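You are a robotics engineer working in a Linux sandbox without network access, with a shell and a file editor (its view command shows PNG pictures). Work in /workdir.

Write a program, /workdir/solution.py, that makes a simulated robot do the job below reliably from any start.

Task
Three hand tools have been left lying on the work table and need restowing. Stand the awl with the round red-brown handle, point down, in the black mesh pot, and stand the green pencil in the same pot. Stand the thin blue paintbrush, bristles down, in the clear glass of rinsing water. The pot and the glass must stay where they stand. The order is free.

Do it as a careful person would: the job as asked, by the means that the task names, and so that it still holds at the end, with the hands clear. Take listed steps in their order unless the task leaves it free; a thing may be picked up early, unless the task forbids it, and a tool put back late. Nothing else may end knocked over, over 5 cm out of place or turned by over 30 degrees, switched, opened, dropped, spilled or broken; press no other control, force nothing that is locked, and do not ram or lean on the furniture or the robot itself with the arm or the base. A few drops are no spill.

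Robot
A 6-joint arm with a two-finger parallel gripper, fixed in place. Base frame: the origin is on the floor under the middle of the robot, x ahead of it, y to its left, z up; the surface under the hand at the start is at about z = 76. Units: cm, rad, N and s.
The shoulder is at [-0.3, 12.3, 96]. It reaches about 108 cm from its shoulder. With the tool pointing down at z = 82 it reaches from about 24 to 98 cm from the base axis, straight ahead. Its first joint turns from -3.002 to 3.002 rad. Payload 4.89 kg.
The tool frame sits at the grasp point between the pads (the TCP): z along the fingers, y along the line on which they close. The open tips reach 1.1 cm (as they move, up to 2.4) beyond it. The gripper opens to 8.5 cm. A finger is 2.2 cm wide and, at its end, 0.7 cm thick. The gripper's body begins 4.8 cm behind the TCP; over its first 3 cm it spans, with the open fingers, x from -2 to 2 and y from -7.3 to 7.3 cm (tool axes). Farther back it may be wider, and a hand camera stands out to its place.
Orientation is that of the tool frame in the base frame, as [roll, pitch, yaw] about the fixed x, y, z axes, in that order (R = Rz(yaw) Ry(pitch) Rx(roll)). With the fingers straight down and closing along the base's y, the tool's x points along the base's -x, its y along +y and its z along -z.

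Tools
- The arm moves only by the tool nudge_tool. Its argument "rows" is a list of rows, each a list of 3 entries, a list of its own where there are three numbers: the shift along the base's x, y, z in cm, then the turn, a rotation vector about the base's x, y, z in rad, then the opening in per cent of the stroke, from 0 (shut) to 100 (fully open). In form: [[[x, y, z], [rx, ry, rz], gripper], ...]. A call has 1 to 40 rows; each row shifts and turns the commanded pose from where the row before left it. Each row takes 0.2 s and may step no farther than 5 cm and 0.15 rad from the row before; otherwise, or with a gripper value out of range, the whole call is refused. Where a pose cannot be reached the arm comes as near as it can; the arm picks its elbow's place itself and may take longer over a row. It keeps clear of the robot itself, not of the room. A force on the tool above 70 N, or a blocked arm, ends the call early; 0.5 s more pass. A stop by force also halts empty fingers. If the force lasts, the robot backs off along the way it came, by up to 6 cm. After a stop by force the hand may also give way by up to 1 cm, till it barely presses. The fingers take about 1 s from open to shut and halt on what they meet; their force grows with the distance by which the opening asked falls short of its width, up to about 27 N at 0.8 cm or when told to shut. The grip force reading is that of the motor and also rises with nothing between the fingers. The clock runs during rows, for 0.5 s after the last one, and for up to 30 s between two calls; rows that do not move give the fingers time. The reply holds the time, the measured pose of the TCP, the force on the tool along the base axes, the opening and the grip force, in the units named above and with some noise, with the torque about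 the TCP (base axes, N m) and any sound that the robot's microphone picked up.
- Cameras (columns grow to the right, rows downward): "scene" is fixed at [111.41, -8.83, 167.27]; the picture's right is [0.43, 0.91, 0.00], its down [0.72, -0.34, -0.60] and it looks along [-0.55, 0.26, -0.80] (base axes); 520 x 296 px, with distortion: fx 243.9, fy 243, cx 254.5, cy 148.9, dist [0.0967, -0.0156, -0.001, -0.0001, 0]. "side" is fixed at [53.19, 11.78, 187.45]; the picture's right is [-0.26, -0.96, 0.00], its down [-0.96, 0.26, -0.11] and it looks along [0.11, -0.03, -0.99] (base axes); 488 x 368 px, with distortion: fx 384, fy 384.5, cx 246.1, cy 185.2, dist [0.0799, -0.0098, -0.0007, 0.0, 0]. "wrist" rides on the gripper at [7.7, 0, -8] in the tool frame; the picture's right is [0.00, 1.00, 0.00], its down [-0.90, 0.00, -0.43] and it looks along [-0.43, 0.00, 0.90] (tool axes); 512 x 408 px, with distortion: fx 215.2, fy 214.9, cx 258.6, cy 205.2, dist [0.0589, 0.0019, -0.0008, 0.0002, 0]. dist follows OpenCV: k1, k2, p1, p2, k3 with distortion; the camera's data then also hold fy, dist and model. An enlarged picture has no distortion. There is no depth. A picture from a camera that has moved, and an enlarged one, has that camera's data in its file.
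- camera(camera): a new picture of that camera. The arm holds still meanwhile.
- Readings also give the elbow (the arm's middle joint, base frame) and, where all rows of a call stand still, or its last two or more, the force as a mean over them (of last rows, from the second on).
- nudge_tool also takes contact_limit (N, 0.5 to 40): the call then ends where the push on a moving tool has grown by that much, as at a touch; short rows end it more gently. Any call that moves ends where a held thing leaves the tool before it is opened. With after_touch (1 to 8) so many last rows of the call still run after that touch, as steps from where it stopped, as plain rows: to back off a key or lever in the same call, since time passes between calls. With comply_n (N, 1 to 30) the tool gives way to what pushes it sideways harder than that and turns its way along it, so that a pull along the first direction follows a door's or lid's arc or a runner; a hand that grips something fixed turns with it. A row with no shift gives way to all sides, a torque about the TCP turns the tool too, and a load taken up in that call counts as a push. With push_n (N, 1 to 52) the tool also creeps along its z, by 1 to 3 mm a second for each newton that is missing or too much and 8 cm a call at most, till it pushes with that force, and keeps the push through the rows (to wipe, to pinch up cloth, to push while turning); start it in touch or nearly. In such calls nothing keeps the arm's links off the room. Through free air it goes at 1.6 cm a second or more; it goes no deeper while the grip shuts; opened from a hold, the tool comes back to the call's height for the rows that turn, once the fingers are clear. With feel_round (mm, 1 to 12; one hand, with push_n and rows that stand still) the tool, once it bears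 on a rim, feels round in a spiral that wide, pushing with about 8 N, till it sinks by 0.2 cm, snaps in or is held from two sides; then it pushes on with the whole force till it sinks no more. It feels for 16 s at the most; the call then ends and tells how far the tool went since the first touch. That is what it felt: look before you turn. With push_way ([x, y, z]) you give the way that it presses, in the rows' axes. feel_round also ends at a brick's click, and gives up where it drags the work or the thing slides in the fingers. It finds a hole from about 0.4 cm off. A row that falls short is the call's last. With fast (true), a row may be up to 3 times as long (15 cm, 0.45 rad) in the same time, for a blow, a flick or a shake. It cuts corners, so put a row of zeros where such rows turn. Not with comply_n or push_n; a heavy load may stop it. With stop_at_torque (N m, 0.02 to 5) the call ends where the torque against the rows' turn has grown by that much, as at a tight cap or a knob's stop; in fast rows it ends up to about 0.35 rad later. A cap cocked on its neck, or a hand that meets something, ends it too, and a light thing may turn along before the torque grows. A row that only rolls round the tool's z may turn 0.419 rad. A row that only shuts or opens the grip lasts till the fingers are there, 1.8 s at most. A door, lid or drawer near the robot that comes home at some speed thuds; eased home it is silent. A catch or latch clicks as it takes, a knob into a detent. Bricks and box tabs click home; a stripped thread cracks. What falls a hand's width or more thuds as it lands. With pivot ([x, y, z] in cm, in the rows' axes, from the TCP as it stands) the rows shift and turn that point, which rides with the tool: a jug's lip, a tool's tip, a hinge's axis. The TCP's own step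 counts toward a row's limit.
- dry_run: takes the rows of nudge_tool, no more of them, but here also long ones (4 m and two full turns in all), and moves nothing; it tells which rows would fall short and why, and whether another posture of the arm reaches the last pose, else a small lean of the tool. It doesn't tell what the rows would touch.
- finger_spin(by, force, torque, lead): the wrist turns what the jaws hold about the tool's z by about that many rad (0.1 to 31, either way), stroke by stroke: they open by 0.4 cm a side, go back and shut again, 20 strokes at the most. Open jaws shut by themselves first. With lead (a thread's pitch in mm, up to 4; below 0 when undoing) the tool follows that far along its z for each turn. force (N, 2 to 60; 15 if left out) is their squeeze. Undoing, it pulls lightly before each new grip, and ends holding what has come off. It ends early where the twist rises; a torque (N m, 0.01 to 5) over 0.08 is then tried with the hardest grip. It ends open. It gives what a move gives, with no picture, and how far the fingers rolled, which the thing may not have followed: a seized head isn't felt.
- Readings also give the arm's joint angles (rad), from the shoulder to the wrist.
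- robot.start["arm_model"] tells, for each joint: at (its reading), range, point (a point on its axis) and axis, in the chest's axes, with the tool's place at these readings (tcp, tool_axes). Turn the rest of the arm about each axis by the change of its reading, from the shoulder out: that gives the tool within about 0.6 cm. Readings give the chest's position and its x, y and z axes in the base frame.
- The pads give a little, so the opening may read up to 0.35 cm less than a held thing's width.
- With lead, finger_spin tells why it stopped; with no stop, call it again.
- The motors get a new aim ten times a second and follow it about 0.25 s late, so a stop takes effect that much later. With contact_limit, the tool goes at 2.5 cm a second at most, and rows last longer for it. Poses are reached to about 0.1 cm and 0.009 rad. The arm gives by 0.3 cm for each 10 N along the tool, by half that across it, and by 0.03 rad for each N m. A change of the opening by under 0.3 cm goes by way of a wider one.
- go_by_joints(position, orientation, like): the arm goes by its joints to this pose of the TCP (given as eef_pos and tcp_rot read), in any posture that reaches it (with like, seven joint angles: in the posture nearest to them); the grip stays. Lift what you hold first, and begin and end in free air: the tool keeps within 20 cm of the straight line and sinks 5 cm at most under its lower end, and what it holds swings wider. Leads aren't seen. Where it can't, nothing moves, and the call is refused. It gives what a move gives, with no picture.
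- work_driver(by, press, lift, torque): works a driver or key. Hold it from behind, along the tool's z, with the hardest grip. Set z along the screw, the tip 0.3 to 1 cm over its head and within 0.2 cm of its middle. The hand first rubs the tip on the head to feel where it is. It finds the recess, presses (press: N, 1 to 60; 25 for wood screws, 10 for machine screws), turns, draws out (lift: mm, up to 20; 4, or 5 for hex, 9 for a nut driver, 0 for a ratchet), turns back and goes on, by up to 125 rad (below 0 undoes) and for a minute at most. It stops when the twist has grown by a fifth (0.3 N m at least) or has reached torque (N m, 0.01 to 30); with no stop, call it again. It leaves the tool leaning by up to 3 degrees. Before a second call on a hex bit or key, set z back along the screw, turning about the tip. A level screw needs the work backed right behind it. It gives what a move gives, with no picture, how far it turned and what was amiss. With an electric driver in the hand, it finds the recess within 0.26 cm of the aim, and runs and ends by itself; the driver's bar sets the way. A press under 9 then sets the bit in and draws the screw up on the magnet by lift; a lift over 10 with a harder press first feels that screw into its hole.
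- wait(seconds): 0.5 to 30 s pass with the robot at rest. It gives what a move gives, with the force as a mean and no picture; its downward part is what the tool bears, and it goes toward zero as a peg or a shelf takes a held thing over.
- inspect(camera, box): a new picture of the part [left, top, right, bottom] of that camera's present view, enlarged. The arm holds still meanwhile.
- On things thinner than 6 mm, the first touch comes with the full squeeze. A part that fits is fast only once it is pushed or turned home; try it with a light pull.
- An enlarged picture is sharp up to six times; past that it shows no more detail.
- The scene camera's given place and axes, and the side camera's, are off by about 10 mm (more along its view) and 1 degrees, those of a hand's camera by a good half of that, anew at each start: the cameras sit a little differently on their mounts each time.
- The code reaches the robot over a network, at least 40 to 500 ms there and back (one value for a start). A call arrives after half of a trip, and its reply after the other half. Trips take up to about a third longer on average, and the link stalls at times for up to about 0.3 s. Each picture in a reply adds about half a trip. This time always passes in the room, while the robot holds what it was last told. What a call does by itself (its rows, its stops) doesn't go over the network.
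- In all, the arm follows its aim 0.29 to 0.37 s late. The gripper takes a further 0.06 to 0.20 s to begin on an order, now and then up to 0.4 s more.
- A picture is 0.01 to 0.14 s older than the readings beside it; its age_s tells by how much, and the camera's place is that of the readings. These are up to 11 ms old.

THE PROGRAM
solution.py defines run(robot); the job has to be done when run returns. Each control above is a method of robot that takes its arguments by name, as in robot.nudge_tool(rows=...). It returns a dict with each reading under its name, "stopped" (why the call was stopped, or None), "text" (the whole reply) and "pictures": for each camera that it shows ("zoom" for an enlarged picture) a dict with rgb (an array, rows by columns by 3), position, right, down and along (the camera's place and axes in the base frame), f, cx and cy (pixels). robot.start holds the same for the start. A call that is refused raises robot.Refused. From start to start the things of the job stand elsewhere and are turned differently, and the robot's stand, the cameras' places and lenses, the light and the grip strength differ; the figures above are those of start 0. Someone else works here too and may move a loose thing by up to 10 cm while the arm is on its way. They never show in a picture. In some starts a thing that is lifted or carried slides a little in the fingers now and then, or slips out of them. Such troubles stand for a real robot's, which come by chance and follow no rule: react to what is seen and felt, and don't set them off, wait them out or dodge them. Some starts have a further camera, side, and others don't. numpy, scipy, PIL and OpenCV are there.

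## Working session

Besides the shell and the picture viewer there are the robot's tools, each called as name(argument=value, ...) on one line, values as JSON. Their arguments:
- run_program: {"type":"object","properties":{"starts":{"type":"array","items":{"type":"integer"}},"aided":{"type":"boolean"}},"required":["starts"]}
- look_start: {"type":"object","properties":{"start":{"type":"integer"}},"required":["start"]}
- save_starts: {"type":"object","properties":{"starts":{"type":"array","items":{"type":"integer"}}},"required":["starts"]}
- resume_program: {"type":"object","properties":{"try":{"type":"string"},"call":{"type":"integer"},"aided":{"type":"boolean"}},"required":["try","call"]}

Start 0 reads:
time: 0.0
eef_pos: [41.09, 33.11, 116.89]
tcp_rot: [-3.142, 0.0, -3.141]
contact_force: [0.6, 0.1, 0.2]
ft_torque: [0.0, -0.02, 0.01]
width: 8.52
gripper_force: 0.1
joint angles: [0.475, -0.065, 0.0, 1.567, 1.503, 1.571, 0.475]
elbow: [3.13, -0.66, 138.69]
chest position: [-0.0, -0.01, 96.0]
chest axes: [[1.0, 0.0, 0.0], [0.0, 1.0, 0.0], [0.0, 0.0, 1.0]]
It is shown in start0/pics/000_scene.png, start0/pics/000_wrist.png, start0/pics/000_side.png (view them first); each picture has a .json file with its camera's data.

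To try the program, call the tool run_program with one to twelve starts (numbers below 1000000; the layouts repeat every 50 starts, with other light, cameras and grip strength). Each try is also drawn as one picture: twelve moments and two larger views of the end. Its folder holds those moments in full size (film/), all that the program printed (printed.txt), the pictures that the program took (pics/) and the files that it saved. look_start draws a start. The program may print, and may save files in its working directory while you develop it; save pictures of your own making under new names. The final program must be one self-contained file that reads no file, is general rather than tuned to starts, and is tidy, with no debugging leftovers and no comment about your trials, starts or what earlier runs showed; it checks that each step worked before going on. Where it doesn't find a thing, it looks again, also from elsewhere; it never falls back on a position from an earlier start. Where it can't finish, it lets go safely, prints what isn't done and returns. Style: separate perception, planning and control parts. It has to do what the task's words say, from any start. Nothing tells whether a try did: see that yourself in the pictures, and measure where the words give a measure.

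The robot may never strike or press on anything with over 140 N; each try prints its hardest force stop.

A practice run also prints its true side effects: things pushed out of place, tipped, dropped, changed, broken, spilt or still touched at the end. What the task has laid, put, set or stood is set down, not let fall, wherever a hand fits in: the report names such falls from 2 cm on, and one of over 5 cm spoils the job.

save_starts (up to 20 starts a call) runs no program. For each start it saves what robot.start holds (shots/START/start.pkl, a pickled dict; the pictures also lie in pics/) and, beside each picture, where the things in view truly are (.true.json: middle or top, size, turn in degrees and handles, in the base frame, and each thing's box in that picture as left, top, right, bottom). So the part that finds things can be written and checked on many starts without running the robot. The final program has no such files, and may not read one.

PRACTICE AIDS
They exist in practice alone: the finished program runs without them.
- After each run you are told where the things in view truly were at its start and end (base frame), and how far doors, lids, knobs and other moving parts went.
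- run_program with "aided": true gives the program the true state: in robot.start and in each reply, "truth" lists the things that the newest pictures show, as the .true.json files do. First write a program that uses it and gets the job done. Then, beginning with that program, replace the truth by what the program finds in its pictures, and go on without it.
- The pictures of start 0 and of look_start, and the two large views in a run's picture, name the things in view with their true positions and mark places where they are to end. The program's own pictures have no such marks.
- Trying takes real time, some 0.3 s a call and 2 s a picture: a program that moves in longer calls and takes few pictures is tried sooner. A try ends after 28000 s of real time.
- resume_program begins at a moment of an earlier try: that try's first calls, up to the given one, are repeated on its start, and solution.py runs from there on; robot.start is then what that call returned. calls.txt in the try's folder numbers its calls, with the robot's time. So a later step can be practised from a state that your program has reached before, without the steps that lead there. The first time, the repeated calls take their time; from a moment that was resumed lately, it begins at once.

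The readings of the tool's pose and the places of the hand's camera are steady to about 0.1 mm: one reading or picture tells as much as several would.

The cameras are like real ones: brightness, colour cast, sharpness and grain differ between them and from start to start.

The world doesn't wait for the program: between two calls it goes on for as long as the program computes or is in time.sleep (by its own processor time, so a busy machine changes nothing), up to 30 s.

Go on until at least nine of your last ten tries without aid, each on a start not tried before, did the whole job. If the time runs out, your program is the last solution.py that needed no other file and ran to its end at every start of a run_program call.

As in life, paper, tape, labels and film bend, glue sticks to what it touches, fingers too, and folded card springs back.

```bash
cd /workdir; ls -laR . | head -50; nproc; free -g; python3 -c "import cv2, scipy, numpy; print(cv2.__version__, scipy.__version__, numpy.__version__)"; for f in start0/pics/*.json; do echo $f; cat $f; echo; done
```

```text
.:
total 16
drwxr-xr-x  4 agent agent 4096 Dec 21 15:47 .
drwxr-xr-x 22 root  root  4096 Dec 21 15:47 ..
drwxr-xr-x  2 agent agent 4096 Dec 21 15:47 pics
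drwxr-xr-x  3 agent agent 4096 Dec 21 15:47 start0

./pics:
total 8
drwxr-xr-x 2 agent agent 4096 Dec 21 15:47 .
drwxr-xr-x 4 agent agent 4096 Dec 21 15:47 ..

./start0:
total 12
drwxr-xr-x 3 agent agent 4096 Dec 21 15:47 .
drwxr-xr-x 4 agent agent 4096 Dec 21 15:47 ..
drwxr-xr-x 2 agent agent 4096 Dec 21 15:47 pics

./start0/pics:
total 784
drwxr-xr-x 2 agent agent   4096 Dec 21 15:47 .
drwxr-xr-x 3 agent agent   4096 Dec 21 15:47 ..
-rw-r--r-- 1 agent agent    275 Jan  1  1970 000_scene.json
-rw-r--r-- 1 agent agent 216064 Jan  1  1970 000_scene.png
-rw-r--r-- 1 agent agent    271 Jan  1  1970 000_side.json
-rw-r--r-- 1 agent agent 285940 Jan  1  1970 000_side.png
-rw-r--r-- 1 agent agent    266 Jan  1  1970 000_wrist.json
-rw-r--r-- 1 agent agent 276208 Jan  1  1970 000_wrist.png
2
               total        used        free      shared  buff/cache   available
Mem:               3           0           3           0           0           3
Swap:              0           0           0
4.12.0 1.16.1 2.3.5
start0/pics/000_scene.json
{"position": [111.41, -8.83, 167.27], "right": [0.4251, 0.9052, 0.0], "down": [0.7216, -0.3389, -0.6037], "along": [-0.5464, 0.2566, -0.7972], "f": 243.9, "cx": 254.5, "cy": 148.9, "fy": 243.0, "dist": [0.0967, -0.0156, -0.001, -0.0001, 0], "model": "radial", "age_s": 0.104}
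start0/pics/000_side.json
{"position": [53.19, 11.78, 187.45], "right": [-0.2645, -0.9644, 0.0], "down": [-0.9582, 0.2627, -0.1136], "along": [0.1096, -0.03, -0.9935], "f": 384.0, "cx": 246.1, "cy": 185.2, "fy": 384.5, "dist": [0.0799, -0.0098, -0.0007, 0.0, 0], "model": "radial", "age_s": 0.077}
start0/pics/000_wrist.json
{"position": [33.43, 33.07, 124.93], "right": [-0.0001, 1.0, -0.0], "down": [0.9034, 0.0002, 0.4288], "along": [0.4288, 0.0, -0.9034], "f": 215.2, "cx": 258.6, "cy": 205.2, "fy": 214.9, "dist": [0.0589, 0.0019, -0.0008, 0.0002, 0], "model": "radial", "age_s": 0.017}
```

View /workdir/start0/pics/000_scene.png

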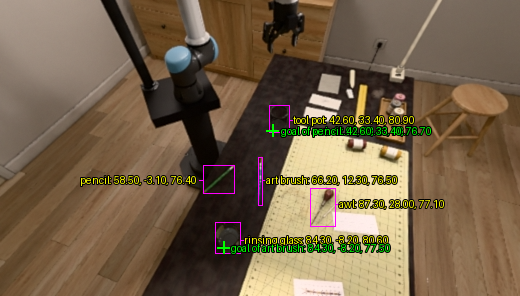

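View /workdir/start0/pics/000_wrist.png

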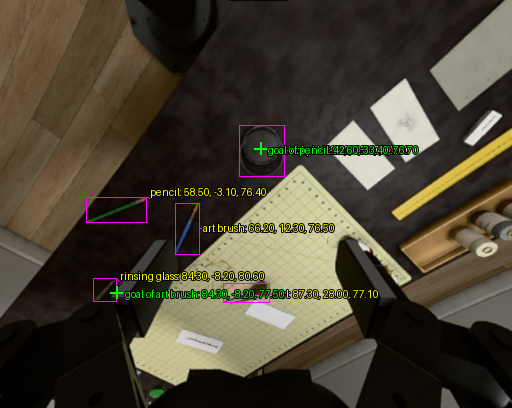

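View /workdir/start0/pics/000_side.png

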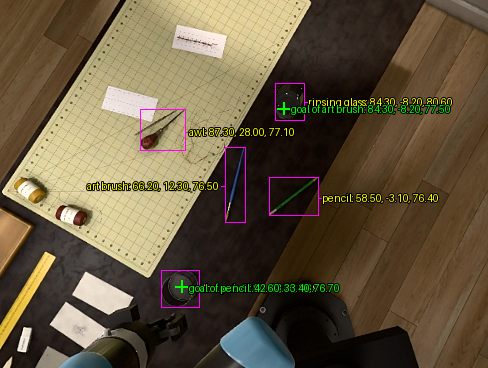

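save_starts(starts=[0,1,2,3,4,5,6,7,8,9,10,11,12,13,14,15,16,17,18,19])

```text
shots/0: start.pkl, pics/000_scene.true.json, pics/000_wrist.true.json, pics/000_side.true.json
shots/1: start.pkl, pics/000_scene.true.json, pics/000_wrist.true.json, pics/000_side.true.json
shots/2: start.pkl, pics/000_scene.true.json, pics/000_wrist.true.json, pics/000_side.true.json
shots/3: start.pkl, pics/000_scene.true.json, pics/000_wrist.true.json, pics/000_side.true.json
shots/4: start.pkl, pics/000_scene.true.json, pics/000_wrist.true.json, pics/000_side.true.json
shots/5: start.pkl, pics/000_scene.true.json, pics/000_wrist.true.json, pics/000_side.true.json
shots/6: start.pkl, pics/000_scene.true.json, pics/000_wrist.true.json, pics/000_side.true.json
shots/7: start.pkl, pics/000_scene.true.json, pics/000_wrist.true.json, pics/000_side.true.json
shots/8: start.pkl, pics/000_scene.true.json, pics/000_wrist.true.json, pics/000_side.true.json
shots/9: start.pkl, pics/000_scene.true.json, pics/000_wrist.true.json, pics/000_side.true.json
shots/10: start.pkl, pics/000_scene.true.json, pics/000_wrist.true.json, pics/000_side.true.json
shots/11: start.pkl, pics/000_scene.true.json, pics/000_wrist.true.json, pics/000_side.true.json
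shots/12: start.pkl, pics/000_scene.true.json, pics/000_wrist.true.json, pics/000_side.true.json
shots/13: start.pkl, pics/000_scene.true.json, pics/000_wrist.true.json, pics/000_side.true.json
shots/14: start.pkl, pics/000_scene.true.json, pics/000_wrist.true.json, pics/000_side.true.json
shots/15: start.pkl, pics/000_scene.true.json, pics/000_wrist.true.json, pics/000_side.true.json
shots/16: start.pkl, pics/000_scene.true.json, pics/000_wrist.true.json, pics/000_side.true.json
shots/17: start.pkl, pics/000_scene.true.json, pics/000_wrist.true.json, pics/000_side.true.json
shots/18: start.pkl, pics/000_scene.true.json, pics/000_wrist.true.json, pics/000_side.true.json
shots/19: start.pkl, pics/000_scene.true.json, pics/000_wrist.true.json, pics/000_side.true.json
```

```bash
cd /workdir; ls -R shots/0; cat shots/0/pics/000_scene.true.json; echo; python3 -c "
import pickle
d=pickle.load(open('shots/0/start.pkl','rb'))
for k,v in d.items():
    if k=='pictures':
        for c,p in v.items(): print(c,{a:(b if a!='rgb' else b.shape) for a,b in p.items()})
    else: print(k,repr(v))
"
```

```text
shots/0:
pics
start.pkl

shots/0/pics:
000_scene.json
000_scene.png
000_scene.true.json
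000_side.json
000_side.png
000_side.true.json
000_wrist.json
000_wrist.png
000_wrist.true.json
{"time_s": 0.0, "things": [{"name": "awl", "centre": [87.3, 28.0, 77.1], "size": [16.7, 3.4, 3.3], "yaw": -60.0, "tilt": 6, "foot_top_z": [74.6, 79.6], "box": [310, 188, 335, 226]}, {"name": "tool pot", "centre": [42.6, 33.4, 80.9], "size": [8.0, 8.0, 9.8], "yaw": 168.0, "tilt": 0, "foot_top_z": [76.0, 85.8], "box": [269, 105, 289, 132]}, {"name": "art brush", "centre": [66.2, 12.3, 76.5], "size": [22.5, 0.9, 1.0], "yaw": 151.0, "tilt": 0, "foot_top_z": [76.0, 77.0], "box": [258, 157, 262, 205]}, {"name": "rinsing glass", "centre": [84.3, -8.2, 80.6], "size": [8.0, 7.8, 9.2], "yaw": 176.0, "tilt": 0, "foot_top_z": [76.0, 85.2], "box": [215, 222, 240, 253]}, {"name": "pencil", "centre": [58.5, -3.1, 76.4], "size": [17.2, 0.8, 0.8], "yaw": -68.0, "tilt": 0, "foot_top_z": [76.0, 76.8], "box": [203, 165, 234, 193]}]}
stopped None
text 'time: 0.0\neef_pos: [41.09, 33.11, 116.89]\ntcp_rot: [-3.142, 0.0, -3.141]\ncontact_force: [0.6, 0.1, 0.2]\nft_torque: [0.0, -0.02, 0.01]\nwidth: 8.52\ngripper_force: 0.1\njoint angles: [0.475, -0.065, 0.0, 1.567, 1.503, 1.571, 0.475]\nelbow: [3.13, -0.66, 138.69]\nchest position: [-0.0, -0.01, 96.0]\nchest axes: [[1.0, 0.0, 0.0], [0.0, 1.0, 0.0], [0.0, 0.0, 1.0]]'
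time 0.0
eef_pos [41.09, 33.11, 116.89]
tcp_rot [-3.142, 0.0, -3.141]
contact_force [0.6, 0.1, 0.2]
ft_torque [0.0, -0.02, 0.01]
width 8.52
gripper_force 0.1
joint angles [0.475, -0.065, 0.0, 1.567, 1.503, 1.571, 0.475]
elbow [3.13, -0.66, 138.69]
chest position [-0.0, -0.01, 96.0]
chest axes [[1.0, 0.0, 0.0], [0.0, 1.0, 0.0], [0.0, 0.0, 1.0]]
scene {'position': array([111.41,  -8.83, 167.27]), 'right': array([0.4251, 0.9052, 0.    ]), 'down': array([ 0.7216, -0.3389, -0.6037]), 'along': array([-0.5464,  0.2566, -0.7972]), 'f': 243.9, 'cx': 254.5, 'cy': 148.9, 'fy': 243.0, 'dist': array([ 0.0967, -0.0156, -0.001 , -0.0001,  0.    ]), 'model': 'radial', 'age_s': 0.104, 'rgb': (296, 520, 3)}
wrist {'position': array([ 33.43,  33.07, 124.93]), 'right': array([-1.e-04,  1.e+00, -0.e+00]), 'down': array([9.034e-01, 2.000e-04, 4.288e-01]), 'along': array([ 0.4288,  0.    , -0.9034]), 'f': 215.2, 'cx': 258.6, 'cy': 205.2, 'fy': 214.9, 'dist': array([ 0.0589,  0.0019, -0.0008,  0.0002,  0.    ]), 'model': 'radial', 'age_s': 0.017, 'rgb': (408, 512, 3)}
side {'position': array([ 53.19,  11.78, 187.45]), 'right': array([-0.2645, -0.9644,  0.    ]), 'down': array([-0.9582,  0.2627, -0.1136]), 'along': array([ 0.1096, -0.03  , -0.9935]), 'f': 384.0, 'cx': 246.1, 'cy': 185.2, 'fy': 384.5, 'dist': array([ 0.0799, -0.0098, -0.0007,  0.    ,  0.    ]), 'model': 'radial', 'age_s': 0.077, 'rgb': (368, 488, 3)}
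arm_model {'at': [0.47438, -0.06528, 0.0, 1.56783, 1.50255, 1.5708, 0.47438], 'range': [[-2.96706, 2.96706], [-1.65806, 1.95477], [0.0, 0.0], [0.03491, 2.86234], [-1.15192, 4.76475], [-2.96706, 2.96706], [-3.05433, 3.05433]], 'point': [[6.0, 0.0, 0.0], [-0.3, 12.28, 0.0], [-0.3, 12.28, 0.0], [3.21, -0.64, 42.41], [38.0, 17.22, 45.08], [32.2, 28.52, 45.08], [41.1, 33.09, 35.08]], 'axis': [[0.0, 0.0, 1.0], [-0.4568, 0.8896, 0.0], [0.0, 0.0, 0.0], [-0.4568, 0.8896, 0.0], [0.4568, -0.8896, 0.0], [-0.8896, -0.4568, 0.0], [0.0, 0.0, -1.0]], 'slides': [False, False, False, False, False, False, False], 'tcp': [41.1, 33.09, 20.88], 'tool_axes': [[-1.0, 0.0, 0.0], [0.0, 1.0, 0.0], [0.0, 0.0, -1.0]]}
```

```bash
cd /workdir; mkdir -p dev; cat > dev/summ.py <<'E'
import pickle,json,glob,sys
for s in range(int(sys.argv[1]),int(sys.argv[2])):
    d=pickle.load(open(f'shots/{s}/start.pkl','rb'))
    T={}
    for f in glob.glob(f'shots/{s}/pics/*.true.json'):
        for t in json.load(open(f))['things']: T[t['name']]=t
    print(s,d['eef_pos'],d['tcp_rot'],list(d['pictures']),d['chest position'],d['pictures']['scene']['position'], [p['rgb'].shape for p in d['pictures'].values()])
    for n in sorted(T):
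        t=T[n]; print('    ',n,t['centre'],t['size'],t['yaw'],t['tilt'],t['foot_top_z'])
E
python3 dev/summ.py 0 20
```

```text
0 [41.09, 33.11, 116.89] [-3.142, 0.0, -3.141] ['scene', 'wrist', 'side'] [-0.0, -0.01, 96.0] [111.41  -8.83 167.27] [(296, 520, 3), (408, 512, 3), (368, 488, 3)]
     art brush [66.2, 12.3, 76.5] [22.5, 0.9, 1.0] 151.0 0 [76.0, 77.0]
     awl [87.3, 28.0, 77.1] [16.7, 3.4, 3.3] -60.0 6 [74.6, 79.6]
     pencil [58.5, -3.1, 76.4] [17.2, 0.8, 0.8] -68.0 0 [76.0, 76.8]
     rinsing glass [84.3, -8.2, 80.6] [8.0, 7.8, 9.2] 176.0 0 [76.0, 85.2]
     tool pot [42.6, 33.4, 80.9] [8.0, 8.0, 9.8] 168.0 0 [76.0, 85.8]
1 [44.54, -33.97, 112.82] [3.141, 0.0, -3.142] ['scene', 'wrist', 'side'] [0.0, 0.01, 95.99] [ 77.28  65.97 171.02] [(296, 520, 3), (408, 512, 3), (368, 488, 3)]
     art brush [68.4, 3.9, 76.5] [22.5, 0.9, 1.0] -30.0 0 [76.0, 77.0]
     awl [87.3, 21.0, 77.1] [16.7, 3.4, 3.3] -60.0 6 [74.6, 79.6]
     pencil [61.5, -4.6, 76.4] [17.2, 0.8, 0.8] -29.0 0 [76.0, 76.8]
     rinsing glass [79.7, -25.4, 80.6] [8.0, 7.8, 9.2] 58.0 0 [76.0, 85.2]
     tool pot [32.3, 27.7, 80.9] [8.0, 8.0, 9.8] -98.0 0 [76.0, 85.8]
2 [47.1, 32.18, 111.93] [-3.142, 0.0, -3.141] ['scene', 'wrist', 'side'] [-0.0, -0.0, 95.98] [105.64  -7.75 168.02] [(296, 520, 3), (408, 512, 3), (368, 488, 3)]
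     art brush [53.5, -1.3, 76.5] [22.5, 0.9, 1.0] -49.0 0 [76.0, 77.0]
     awl [83.8, 24.5, 77.1] [16.7, 3.4, 3.3] -60.0 6 [74.6, 79.6]
     blank board [42.1, 52.0, 76.1] [15.2, 7.1, 0.2] 47.0 0 [76.0, 76.2]
     pencil [62.6, 5.3, 76.4] [17.2, 0.8, 0.8] -173.0 0 [76.0, 76.8]
     rinsing glass [74.2, -5.2, 80.6] [8.0, 7.8, 9.2] -109.0 0 [76.0, 85.2]
     thread roll [65.7, 54.8, 78.3] [4.1, 4.1, 7.4] -33.0 90 [76.2, 80.3]
     tool pot [38.5, 18.4, 80.9] [8.0, 8.0, 9.8] -86.0 0 [76.0, 85.8]
3 [39.5, 19.68, 110.34] [3.141, 0.002, -3.142] ['scene', 'wrist', 'side'] [-0.01, 0.0, 96.01] [ 44.05  54.05 158.89] [(296, 520, 3), (408, 512, 3), (368, 488, 3)]
     art brush [50.6, -2.8, 76.5] [22.5, 0.9, 1.0] -31.0 0 [76.0, 77.0]
     awl [87.3, 21.0, 77.1] [16.7, 3.4, 3.3] -60.0 6 [74.6, 79.6]
     pencil [54.0, 13.5, 76.4] [17.2, 0.8, 0.8] -65.0 0 [76.0, 76.8]
     rinsing glass [78.3, -30.7, 80.6] [8.0, 7.8, 9.2] 50.0 0 [76.0, 85.2]
     tool pot [68.9, 4.7, 80.9] [8.0, 8.0, 9.8] 150.0 0 [76.0, 85.8]
4 [49.95, -25.45, 117.01] [-3.142, 0.0, -3.142] ['scene', 'wrist', 'side'] [-0.01, 0.01, 96.0] [114.64  42.53 173.94] [(296, 520, 3), (408, 512, 3), (368, 488, 3)]
     art brush [61.9, -7.3, 76.5] [22.5, 0.9, 1.0] 105.0 0 [76.0, 77.0]
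     awl [90.9, 24.5, 77.1] [16.7, 3.4, 3.3] -60.0 6 [74.6, 79.6]
     pencil [51.8, 7.5, 76.4] [17.2, 0.8, 0.8] -173.0 0 [76.0, 76.8]
     rinsing glass [90.7, -24.0, 80.6] [8.0, 7.8, 9.2] 104.0 0 [76.0, 85.2]
     tool pot [40.9, 31.4, 80.9] [8.0, 8.0, 9.8] 37.0 0 [76.0, 85.8]
5 [49.92, -13.76, 117.6] [-3.141, 0.0, -3.14] ['scene', 'wrist', 'side'] [-0.0, -0.0, 96.03] [ 76.87  59.5  153.71] [(296, 520, 3), (408, 512, 3), (368, 488, 3)]
     art brush [55.6, -6.8, 76.5] [22.5, 0.9, 1.0] -20.0 0 [76.0, 77.0]
     awl [87.3, 21.0, 77.1] [16.7, 3.4, 3.3] -60.0 6 [74.6, 79.6]
     pencil [63.7, 12.8, 76.4] [17.2, 0.8, 0.8] 132.0 0 [76.0, 76.8]
     rinsing glass [84.2, -13.5, 80.6] [8.0, 7.8, 9.2] -46.0 0 [76.0, 85.2]
     tool pot [61.5, 3.7, 80.9] [8.0, 8.0, 9.8] -51.0 0 [76.0, 85.8]
6 [56.05, 1.48, 109.82] [3.142, 0.0, -3.141] ['scene', 'wrist', 'side'] [0.01, 0.0, 96.0] [109.51  68.28 150.44] [(296, 520, 3), (408, 512, 3), (368, 488, 3)]
     art brush [67.7, -13.2, 76.5] [22.5, 0.9, 1.0] 42.0 0 [76.0, 77.0]
     awl [87.3, 21.0, 77.1] [16.7, 3.4, 3.3] -60.0 6 [74.6, 79.6]
     pencil [53.7, -1.5, 76.4] [17.2, 0.8, 0.8] -92.0 0 [76.0, 76.8]Traceback (most recent call last):
  File "/workdir/dev/summ.py", line 9, in <module>
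    t=T[n]; print('    ',n,t['centre'],t['size'],t['yaw'],t['tilt'],t['foot_top_z'])
                                       ~^^^^^^^^
KeyError: 'size'
```

```bash
cd /workdir; cat > dev/mont.py <<'E'
import pickle,sys,cv2,numpy as np
cam=sys.argv[1]; a=int(sys.argv[2]); b=int(sys.argv[3]); out=sys.argv[4]
ims=[]
for s in range(a,b):
    d=pickle.load(open(f'shots/{s}/start.pkl','rb'))
    if cam not in d['pictures']: continue
    im=np.ascontiguousarray(d['pictures'][cam]['rgb'][:,:,::-1])
    cv2.putText(im,str(s),(5,20),0,0.7,(0,255,255),2)
    ims.append(im)
H=max(i.shape[0] for i in ims);W=max(i.shape[1] for i in ims)
ims=[np.pad(i,((0,H-i.shape[0]),(0,W-i.shape[1]),(0,0))) for i in ims]
while len(ims)%3: ims.append(ims[0]*0)
cv2.imwrite(out,np.vstack([np.hstack(ims[i:i+3]) for i in range(0,len(ims),3)]))
E
python3 dev/mont.py scene 0 12 dev/m1.png; python3 dev/mont.py wrist 0 9 dev/m2.png
```

```text
(no output)
```

View /workdir/dev/m1.png

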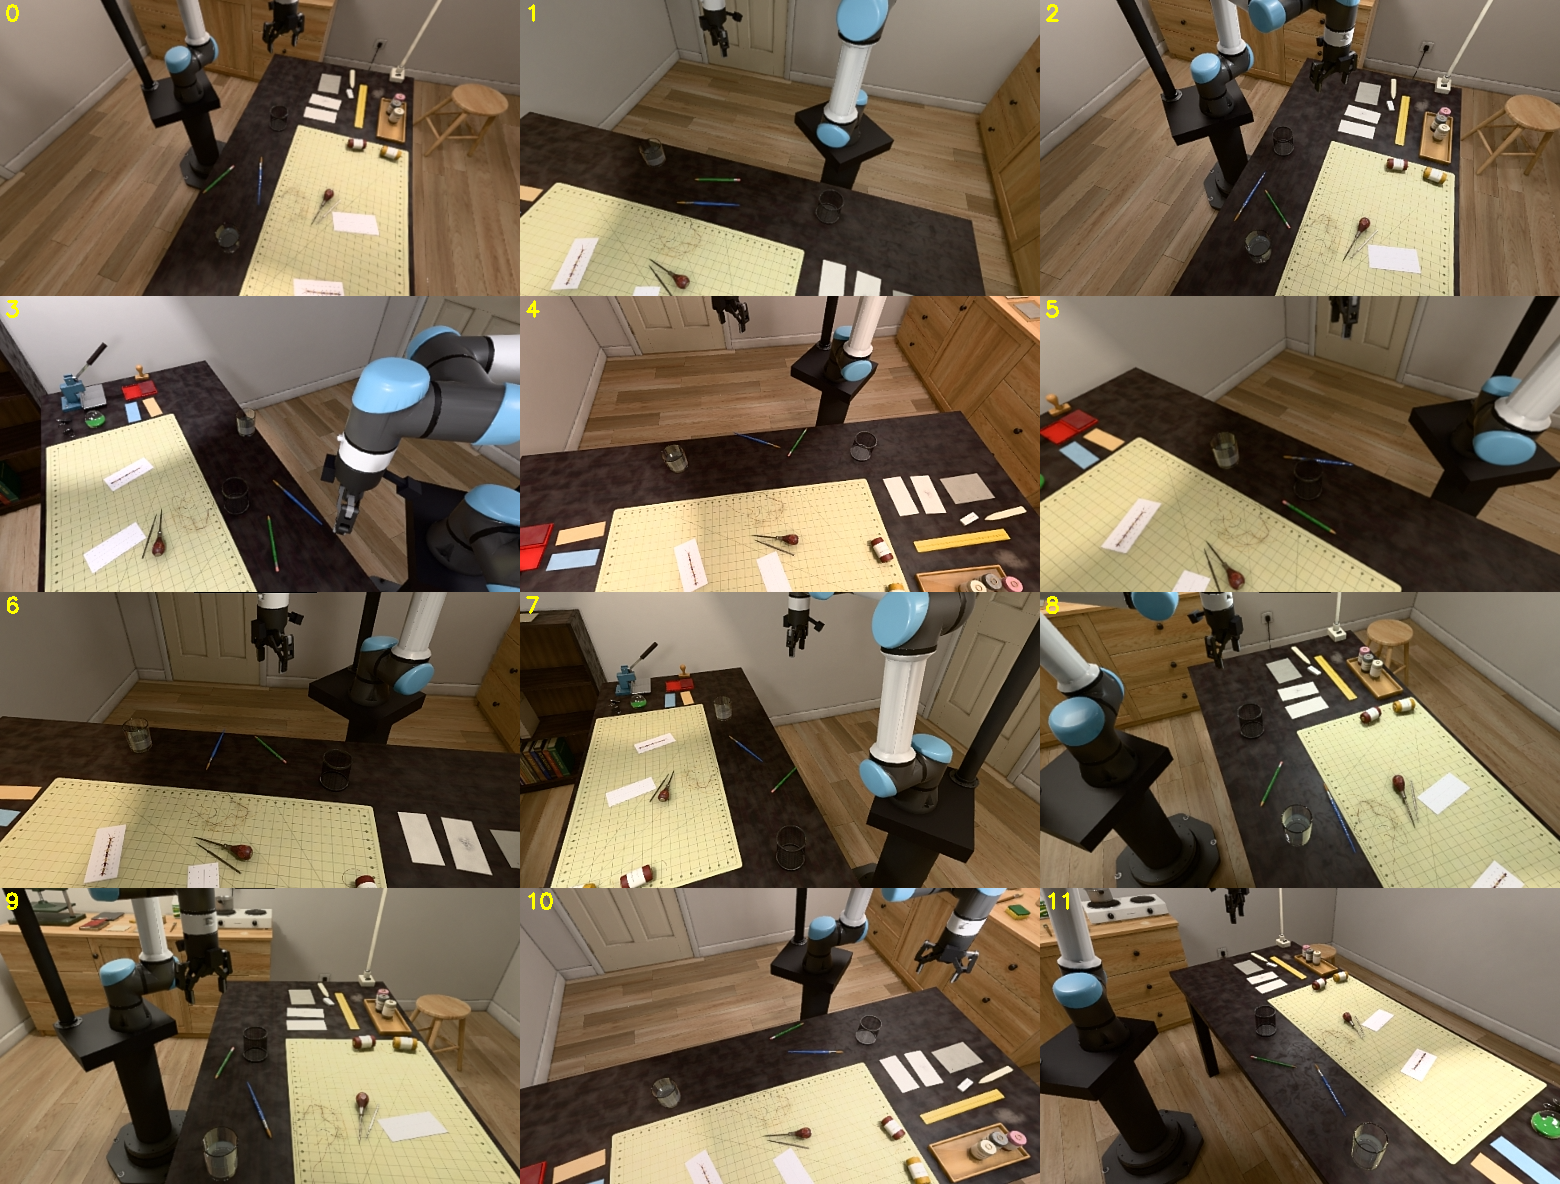

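View /workdir/dev/m2.png

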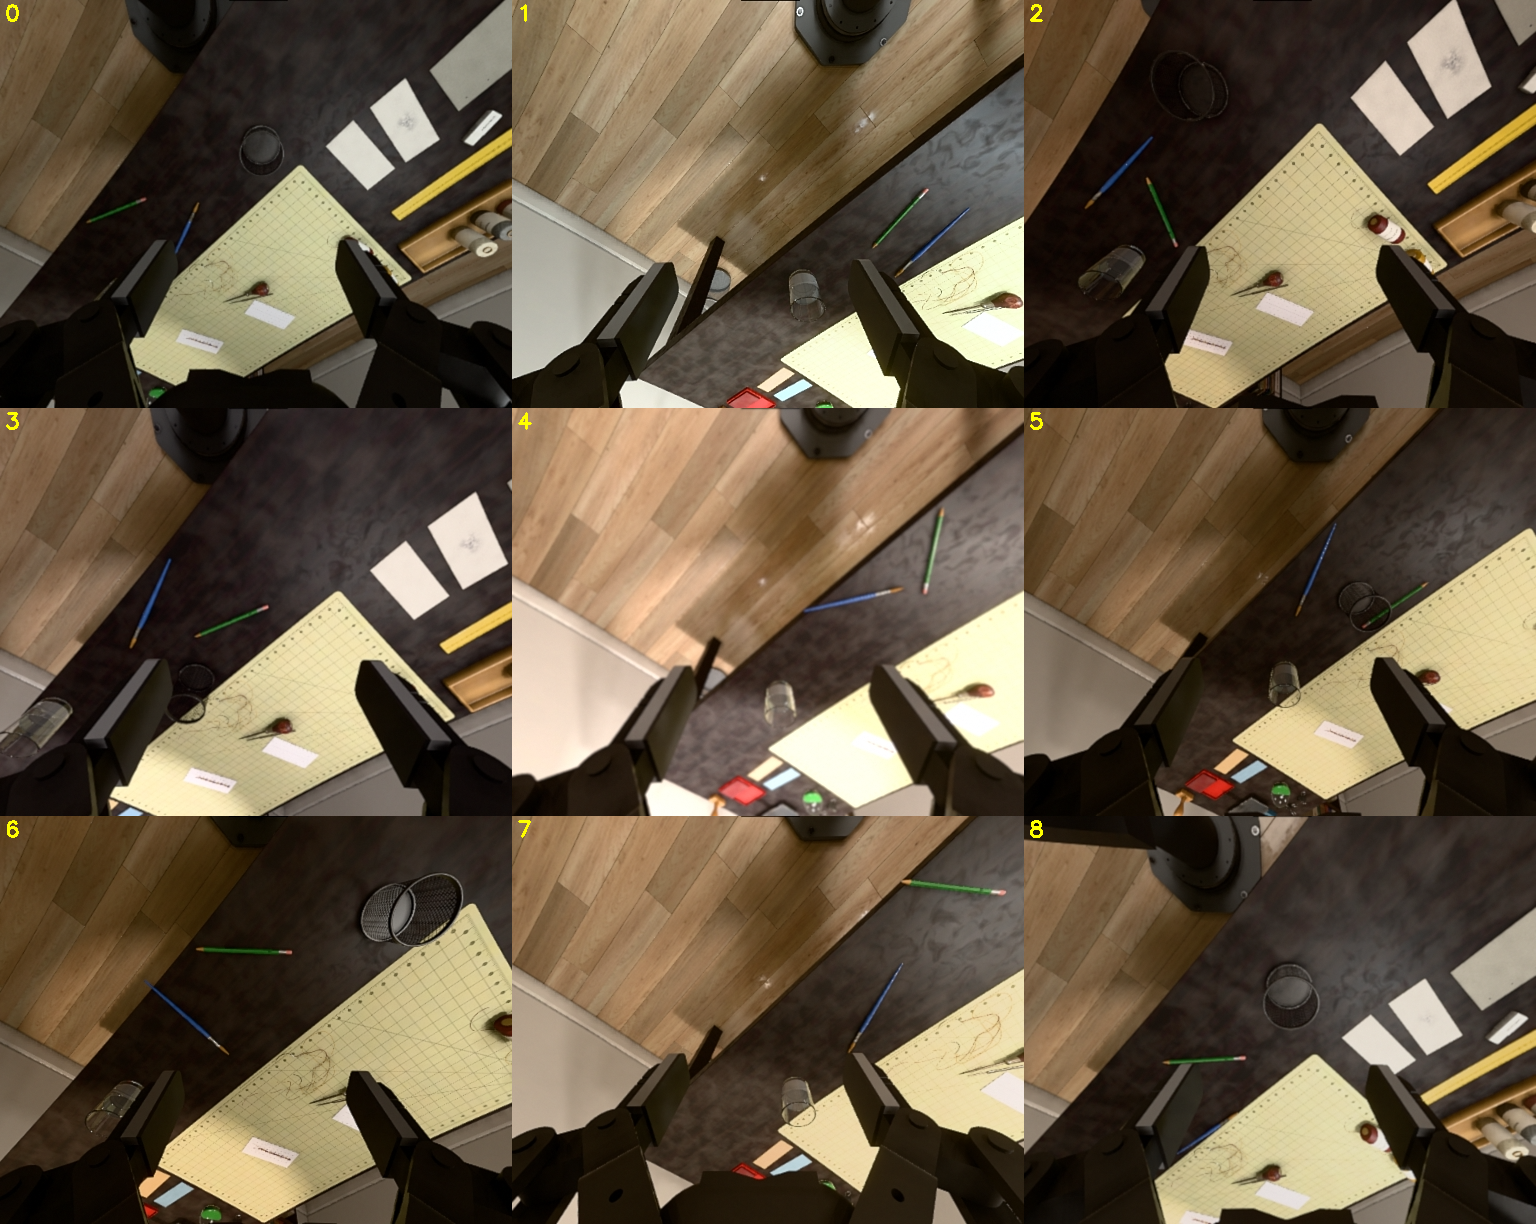

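```bash
cd /workdir; cat > dev/summ.py <<'E'
import pickle,json,glob,sys,numpy as np
from scipy.spatial.transform import Rotation as R
for s in range(int(sys.argv[1]),int(sys.argv[2])):
    d=pickle.load(open(f'shots/{s}/start.pkl','rb'))
    T={}
    for f in glob.glob(f'shots/{s}/pics/*.true.json'):
        for t in json.load(open(f))['things']:
            if 'size' in t or t['name'] not in T: T[t['name']]=t
    w=d['pictures']['wrist']; Rt=R.from_euler('xyz',d['tcp_rot']).as_matrix()
    print(s,d['eef_pos'],list(d['pictures']),'cam',np.round(Rt.T@(w['position']-d['eef_pos']),2),np.round(Rt.T@w['along'],2),w['f'],w['rgb'].shape)
    print('    ',' | '.join(f"{n} {T[n].get('centre',T[n])} {T[n].get('yaw')}" for n in sorted(T)))
E
python3 dev/summ.py 0 20
```

```text
0 [41.09, 33.11, 116.89] ['scene', 'wrist', 'side'] cam [ 7.66 -0.03 -8.04] [-0.43 -0.    0.9 ] 215.2 (408, 512, 3)
     art brush [66.2, 12.3, 76.5] 151.0 | awl [87.3, 28.0, 77.1] -60.0 | pencil [58.5, -3.1, 76.4] -68.0 | rinsing glass [84.3, -8.2, 80.6] 176.0 | tool pot [42.6, 33.4, 80.9] 168.0
1 [44.54, -33.97, 112.82] ['scene', 'wrist', 'side'] cam [ 7.64 -0.03 -8.07] [-0.43  0.    0.9 ] 215.2 (408, 512, 3)
     art brush [68.4, 3.9, 76.5] -30.0 | awl [87.3, 21.0, 77.1] -60.0 | pencil [61.5, -4.6, 76.4] -29.0 | rinsing glass [79.7, -25.4, 80.6] 58.0 | tool pot [32.3, 27.7, 80.9] -98.0
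2 [47.1, 32.18, 111.93] ['scene', 'wrist', 'side'] cam [ 7.74 -0.   -8.05] [-0.43 -0.    0.9 ] 215.2 (408, 512, 3)
     art brush [53.5, -1.3, 76.5] -49.0 | awl [83.8, 24.5, 77.1] -60.0 | blank board [42.1, 52.0, 76.1] 47.0 | pencil [62.6, 5.3, 76.4] -173.0 | rinsing glass [74.2, -5.2, 80.6] -109.0 | thread roll [65.7, 54.8, 78.3] -33.0 | tool pot [38.5, 18.4, 80.9] -86.0
3 [39.5, 19.68, 110.34] ['scene', 'wrist', 'side'] cam [ 7.72 -0.01 -8.07] [-0.43 -0.    0.9 ] 215.2 (408, 512, 3)
     art brush [50.6, -2.8, 76.5] -31.0 | awl [87.3, 21.0, 77.1] -60.0 | pencil [54.0, 13.5, 76.4] -65.0 | rinsing glass [78.3, -30.7, 80.6] 50.0 | tool pot [68.9, 4.7, 80.9] 150.0
4 [49.95, -25.45, 117.01] ['scene', 'wrist', 'side'] cam [ 7.69  0.03 -8.07] [-0.43 -0.    0.9 ] 215.2 (408, 512, 3)
     art brush [61.9, -7.3, 76.5] 105.0 | awl [90.9, 24.5, 77.1] -60.0 | pencil [51.8, 7.5, 76.4] -173.0 | rinsing glass [90.7, -24.0, 80.6] 104.0 | tool pot [40.9, 31.4, 80.9] 37.0
5 [49.92, -13.76, 117.6] ['scene', 'wrist', 'side'] cam [ 7.67  0.02 -8.07] [-0.43 -0.    0.9 ] 215.2 (408, 512, 3)
     art brush [55.6, -6.8, 76.5] -20.0 | awl [87.3, 21.0, 77.1] -60.0 | pencil [63.7, 12.8, 76.4] 132.0 | rinsing glass [84.2, -13.5, 80.6] -46.0 | tool pot [61.5, 3.7, 80.9] -51.0
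6 [56.05, 1.48, 109.82] ['scene', 'wrist', 'side'] cam [ 7.65 -0.02 -8.08] [-0.43  0.    0.9 ] 215.2 (408, 512, 3)
     art brush [67.7, -13.2, 76.5] 42.0 | awl [87.3, 21.0, 77.1] -60.0 | pencil [53.7, -1.5, 76.4] -92.0 | red thread [82.6, 11.9, 76.3] None | red thread tail [83.4, 9.7, 76.3] None | rinsing glass [87.2, -30.2, 80.6] 8.0 | tool pot [48.2, 22.3, 80.9] -65.0 | yellow thread [79.2, 15.1, 76.3] None | yellow thread tail [82.3, 14.9, 76.2] None
7 [59.12, -22.28, 113.15] ['scene', 'wrist', 'side'] cam [ 7.7  -0.01 -8.07] [-0.43 -0.    0.9 ] 215.2 (408, 512, 3)
     art brush [70.9, 0.5, 76.5] -20.0 | awl [83.8, 31.6, 77.1] -60.0 | pencil [47.9, 8.9, 76.4] -98.0 | rinsing glass [93.1, -15.8, 80.6] -135.0 | tool pot [32.5, 37.2, 80.9] 118.0
8 [32.33, 31.95, 106.94] ['scene', 'wrist', 'side'] cam [ 7.68  0.   -8.07] [-0.43  0.    0.9 ] 215.2 (408, 512, 3)
     art brush [74.5, 12.8, 76.5] 131.0 | awl [90.9, 24.5, 77.1] -60.0 | blank board [42.4, 59.4, 76.1] 42.0 | pencil [52.0, 15.4, 76.4] -86.0 | rinsing glass [65.8, 3.0, 80.6] -46.0 | tool pot [35.9, 33.0, 80.9] -11.0
9 [56.04, 2.48, 108.91] ['scene', 'wrist', 'side'] cam [ 7.7   0.03 -8.08] [-0.43  0.    0.9 ] 215.2 (408, 512, 3)
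     art brush [69.2, 7.2, 76.5] -26.0 | awl [90.9, 24.5, 77.1] -60.0 | pencil [46.4, 13.2, 76.4] -58.0 | rinsing glass [76.9, -11.5, 80.6] 155.0 | tool pot [50.5, 23.3, 80.9] 56.0
10 [37.86, 48.04, 114.68] ['scene', 'wrist', 'side'] cam [ 7.69 -0.02 -8.06] [-0.43  0.    0.9 ] 215.2 (408, 512, 3)
     art brush [54.5, 20.0, 76.5] 116.0 | awl [90.9, 24.5, 77.1] -60.0 | blank board [42.4, 59.4, 76.1] 42.0 | cover board [31.4, 69.7, 76.1] -42.0 | pencil [49.7, 4.6, 76.4] 148.0 | rinsing glass [98.2, -19.1, 80.6] 21.0 | tool pot [37.7, 35.8, 80.9] -55.0
11 [43.43, 45.37, 111.64] ['scene', 'wrist', 'side'] cam [ 7.67 -0.03 -8.08] [-0.43  0.    0.9 ] 215.2 (408, 512, 3)
     art brush [87.6, -5.4, 76.5] 121.0 | awl [94.4, 28.1, 77.1] -60.0 | blank board [45.9, 63.0, 76.1] 42.0 | pencil [66.7, 2.7, 76.4] -8.0 | rinsing glass [99.1, -26.3, 80.6] -71.0 | tool pot [59.6, 20.0, 80.9] 36.0
12 [56.96, -1.26, 111.61] ['scene', 'wrist', 'side'] cam [ 7.68  0.05 -8.09] [-0.43  0.    0.9 ] 215.2 (408, 512, 3)
     art brush [61.9, -4.6, 76.5] 167.0 | awl [83.8, 24.5, 77.1] -60.0 | pencil [46.0, 9.4, 76.4] 28.0 | red thread [79.1, 15.4, 76.3] None | red thread tail [79.9, 13.3, 76.3] None | rinsing glass [80.5, -23.4, 80.6] -6.0 | tool pot [44.2, 28.7, 80.9] 126.0 | yellow thread [75.7, 18.7, 76.3] None
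13 [52.07, 20.78, 111.43] ['scene', 'wrist', 'side'] cam [ 7.65  0.01 -8.09] [-0.43  0.    0.9 ] 215.2 (408, 512, 3)
     art brush [66.2, 9.2, 76.5] 149.0 | awl [83.8, 24.5, 77.1] -60.0 | pencil [58.3, -2.5, 76.4] 101.0 | red thread [79.1, 15.4, 76.3] None | rinsing glass [83.5, -18.7, 80.6] -139.0 | tool pot [40.1, 6.4, 80.9] 48.0 | yellow thread [75.7, 18.7, 76.3] None
14 [33.96, 36.38, 117.77] ['scene', 'wrist', 'side'] cam [ 7.7   0.   -8.09] [-0.43  0.    0.9 ] 215.2 (408, 512, 3)
     art brush [65.5, 20.2, 76.5] 136.0 | awl [87.3, 35.1, 77.1] -60.0 | pencil [50.5, 22.8, 76.4] 95.0 | rinsing glass [75.6, -6.4, 80.6] -39.0 | tool pot [34.8, 40.0, 80.9] -177.0
15 [40.44, -22.97, 109.85] ['scene', 'wrist', 'side'] cam [ 7.67 -0.01 -8.07] [-0.43  0.    0.9 ] 215.2 (408, 512, 3)
     art brush [55.5, 26.3, 76.5] 122.0 | awl [83.8, 31.6, 77.1] -60.0 | pencil [60.9, -1.2, 76.4] -140.0 | rinsing glass [76.9, -19.4, 80.6] -109.0 | tool pot [54.5, 2.8, 80.9] 147.0
16 [56.64, 4.06, 107.64] ['scene', 'wrist', 'side'] cam [ 7.69  0.03 -8.07] [-0.43 -0.    0.9 ] 215.2 (408, 512, 3)
     art brush [74.2, 16.6, 76.5] -53.0 | awl [90.9, 31.6, 77.1] -60.0 | pencil [57.1, 21.7, 76.4] 116.0 | rinsing glass [85.6, -20.5, 80.6] 79.0 | tool pot [36.9, 34.7, 80.9] -57.0
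17 [62.61, 8.21, 107.92] ['scene', 'wrist', 'side'] cam [ 7.68 -0.06 -8.09] [-0.43 -0.    0.9 ] 215.2 (408, 512, 3)
     art brush [70.7, -12.7, 76.5] 139.0 | awl [87.3, 28.1, 77.1] -60.0 | curved needle [77.6, 14.1, 76.3] 129.0 | pencil [73.1, 5.1, 76.4] 115.0 | red thread [82.6, 19.0, 76.3] None | red thread tail [83.4, 16.8, 76.3] None | rinsing glass [88.8, -24.6, 80.6] -135.0 | tool pot [43.4, 14.6, 80.9] -163.0 | yellow thread [79.2, 22.2, 76.3] None | yellow thread tail [82.3, 22.0, 76.2] None
18 [49.35, -22.65, 117.82] ['scene', 'wrist', 'side'] cam [ 7.68  0.06 -8.1 ] [-0.43 -0.    0.9 ] 215.2 (408, 512, 3)
     art brush [64.5, 16.9, 76.5] -38.0 | awl [87.3, 35.1, 77.1] -60.0 | pencil [49.9, 8.8, 76.4] 147.0 | rinsing glass [78.4, -7.7, 80.6] -108.0 | tool pot [35.1, 46.6, 80.9] -10.0
19 [37.29, 43.59, 115.07] ['scene', 'wrist', 'side'] cam [ 7.66 -0.01 -8.1 ] [-0.43  0.    0.9 ] 215.2 (408, 512, 3)
     art brush [70.1, 11.0, 76.5] -38.0 | awl [87.3, 28.1, 77.1] -60.0 | blank board [38.9, 62.9, 76.1] 42.0 | pencil [60.7, -3.1, 76.4] -46.0 | rinsing glass [80.5, -9.2, 80.6] -5.0 | tool pot [47.7, 15.3, 80.9] -110.0
```

```bash
cd /workdir; cat > solution.py <<'E'
import numpy as np, pickle
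from scipy.spatial.transform import Rotation as R

def pose(r): return np.array(r['eef_pos']), R.from_euler('xyz', r['tcp_rot'])
class A:
    def __init__(s, robot): s.robot=robot; s.r=robot.start; s.g=100; s.log=[]
    def go(s,p,rot,**kw):
        p0,r0=pose(s.r); dp=np.array(p)-p0; dr=(rot*r0.inv()).as_rotvec()
        n=int(max(1,np.ceil(np.linalg.norm(dp)/4),np.ceil(np.linalg.norm(dr)/0.14)))
        s.r=s.robot.nudge_tool(rows=[[list(dp/n),list(dr/n),s.g]]*n,**kw)
        print('go',np.round(p,2),s.r['eef_pos'],s.r['stopped'],list(s.r.get('pictures',{})))
    def pic(s,c='wrist'):
        r=s.robot.camera(camera=c); s.log.append(r); return r
    def zoom(s,box,c='wrist'):
        r=s.robot.inspect(camera=c,box=box); s.log.append(r); return r
def down(yaw,tilt=0):
    x=np.array([np.cos(yaw),np.sin(yaw),0]); z=np.array([0,0,-1.])
    x,z=np.cos(tilt)*x-np.sin(tilt)*z, np.cos(tilt)*z+np.sin(tilt)*x
    return R.from_matrix(np.c_[x,np.cross(z,x),z])
def run(robot):
    a=A(robot)
    T={t['name']:t for t in robot.start['truth']['things']} if isinstance(robot.start['truth'],dict) else {t['name']:t for t in robot.start['truth']}
    print(robot.start['truth'])
    for n in ['tool pot','pencil','art brush','rinsing glass','awl']:
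        c=np.array(T[n]['centre'])
        a.go([c[0]-6,c[1],97],down(np.pi))
        r=a.pic(); print(r['text']); print(r.keys())
        p=r['pictures']['wrist']; v=c-p['position']
        u=p['cx']+p['f']*v@p['right']/(v@p['along']); w=p['cy']+p['f']*v@p['down']/(v@p['along'])
        r=a.zoom([int(u-80),int(w-80),int(u+80),int(w+80)])
        print(r['text'], {k:(v if k!='rgb' else v.shape) for k,v in r['pictures']['zoom'].items()})
    a.pic('scene')
    print(robot.dry_run(rows=[[[30,0,0],[0,0,0],100]]))
    pickle.dump(a.log,open('log.pkl','wb'))
E
```

```text
(no output)
```

run_program(starts=[0], aided=true)

```text
start 0: the program ran to its end; ended at 16 s after 17 calls; force stops 0; side effects: none; picture: runs/002_start0/film.png
truly, at the start (base frame, cm): awl middle [87.3, 28.0, 77.1], turned -60.0 degrees; tool pot middle [42.6, 33.4, 80.9], turned 168.0 degrees; art brush middle [66.2, 12.3, 76.5], turned 151.0 degrees; rinsing glass middle [84.3, -8.2, 80.6], turned 176.0 degrees; pencil middle [58.5, -3.1, 76.4], turned -68.0 degrees
truly, at the end (base frame, cm): awl middle [87.3, 28.0, 77.1], turned -60.0 degrees; tool pot middle [42.6, 33.4, 80.9], turned 168.0 degrees; art brush middle [66.2, 12.3, 76.5], turned 151.0 degrees; rinsing glass middle [84.3, -8.2, 80.6], turned 176.0 degrees; pencil middle [58.5, -3.1, 76.4], turned -68.0 degrees; yellow thread tail middle [82.3, 22.0, 76.2]; yellow thread middle [79.2, 22.2, 76.3]; steel pick middle [89.8, 29.8, 76.4], turned -73.0 degrees; red thread middle [82.6, 18.9, 76.3]; curved needle middle [83.4, 17.3, 76.3], turned 51.0 degrees; red thread tail middle [83.4, 16.8, 76.3]; curved needle middle [77.6, 14.1, 76.3], turned 129.0 degrees; craft mat middle [97.1,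 26.1, 76.1], turned -45.0 degrees; practice board middle [97.1, 35.9, 76.3], turned -120.0 degrees; red thread end middle [68.3, 52.4, 76.3]; thread roll middle [69.2, 58.3, 78.3], turned -33.0 degrees
he last pose from here)', 'would fall short': 'row 1 (row 1: joint 3 at its end (1 is at the shoulder); short by 20.9 cm and 0.0 rad; no clear posture reaches the last pose from here)', 'truth': [{'name': 'awl', 'centre': [87.3, 28.0, 77.1], 'size': [16.7, 3.4, 3.3], 'yaw': -60.0, 'tilt': 6, 'foot_top_z': [74.6, 79.6]}, {'name': 'tool pot', 'centre': [42.6, 33.4, 80.9], 'size': [8.0, 8.0, 9.8], 'yaw': 168.0, 'tilt': 0, 'foot_top_z': [76.0, 85.8]}, {'name': 'art brush', 'centre': [66.2, 12.3, 76.5], 'size': [22.5, 0.9, 1.0], 'yaw': 151.0, 'tilt': 0, 'foot_top_z': [76.0, 77.0]}, {'name': 'rinsing glass', 'centre': [84.3, -8.2, 80.6], 'size': [8.0, 7.8, 9.2], 'yaw': 176.0, 'tilt': 0, 'foot_top_z': [76.0, 85.2]}, {'name': 'pencil', 'centre': [58.5, -3.1, 76.4], 'size': [17.2, 0.8, 0.8], 'yaw': -68.0, 'tilt': 0, 'foot_top_z': [76.0, 76.8]}, {'name': 'yellow thread tail', 'centre': [82.3, 22.0, 76.2], 'corners': [[85.5, 23.1, 76.2], [80.4, 24.1, 76.2], [77.0, 18.6, 76.2], [86.0, 19.0, 76.2]], 'top_z': 76.3}, {'name': 'yellow thread', 'centre': [79.2, 22.2, 76.3], 'corners': [[86.1, 23.0, 76.2], [71.1, 23.6, 76.2], [72.0, 19.1, 76.2], [88.1, 19.5, 76.3]], 'top_z': 76.3}, {'name': 'steel pick', 'centre': [89.8, 29.8, 76.4], 'size': [14.7, 0.6, 0.3], 'yaw': -73.0, 'tilt': 0, 'foot_top_z': [76.2, 76.5]}, {'name': 'red thread', 'centre': [82.6, 18.9, 76.3], 'corners': [[90.2, 16.2, 76.2], [76.2, 23.6, 76.4], [75.0, 21.8, 76.2], [84.2, 12.5, 76.2]], 'top_z': 76.8}, {'name': 'curved needle', 'centre': [83.4, 17.3, 76.3], 'size': [3.6, 2.1, 0.1], 'yaw': 51.0, 'tilt': 0, 'foot_top_z': [76.2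, 76.3]}, {'name': 'red thread tail', 'centre': [83.4, 16.8, 76.3], 'corners': [[81.1, 24.5, 76.3], [75.1, 22.5, 76.4], [91.7, 4.0, 76.2], [92.1, 3.9, 76.2]], 'top_z': 76.4}, {'name': 'curved needle', 'centre': [77.6, 14.1, 76.3], 'size': [4.6, 2.7, 0.1], 'yaw': 129.0, 'tilt': 0, 'foot_top_z': [76.2, 76.3]}, {'name': 'craft mat', 'centre': [97.1, 26.1, 76.1], 'size': [94.0, 48.3, 0.2], 'yaw': -45.0, 'tilt': 0, 'foot_top_z': [76.0, 76.2]}, {'name': 'practice board', 'centre': [97.1, 35.9, 76.3], 'size': [15.2, 7.1, 0.2], 'yaw': -120.0, 'tilt': 0, 'foot_top_z': [76.2, 76.4]}, {'name': 'red thread end', 'centre': [68.3, 52.4, 76.3], 'corners': [[69.5, 55.1, 77.2], [65.0, 53.0, 76.2], [66.9, 51.2, 76.2], [70.2, 52.6, 76.3]], 'top_z': 77.2}, {'name': 'thread roll', 'centre': [69.2, 58.3, 78.3], 'size': [4.1, 4.1, 7.4], 'yaw': -33.0, 'tilt': 90, 'foot_top_z': [76.2, 80.3]}], 'pictures': {}}
```

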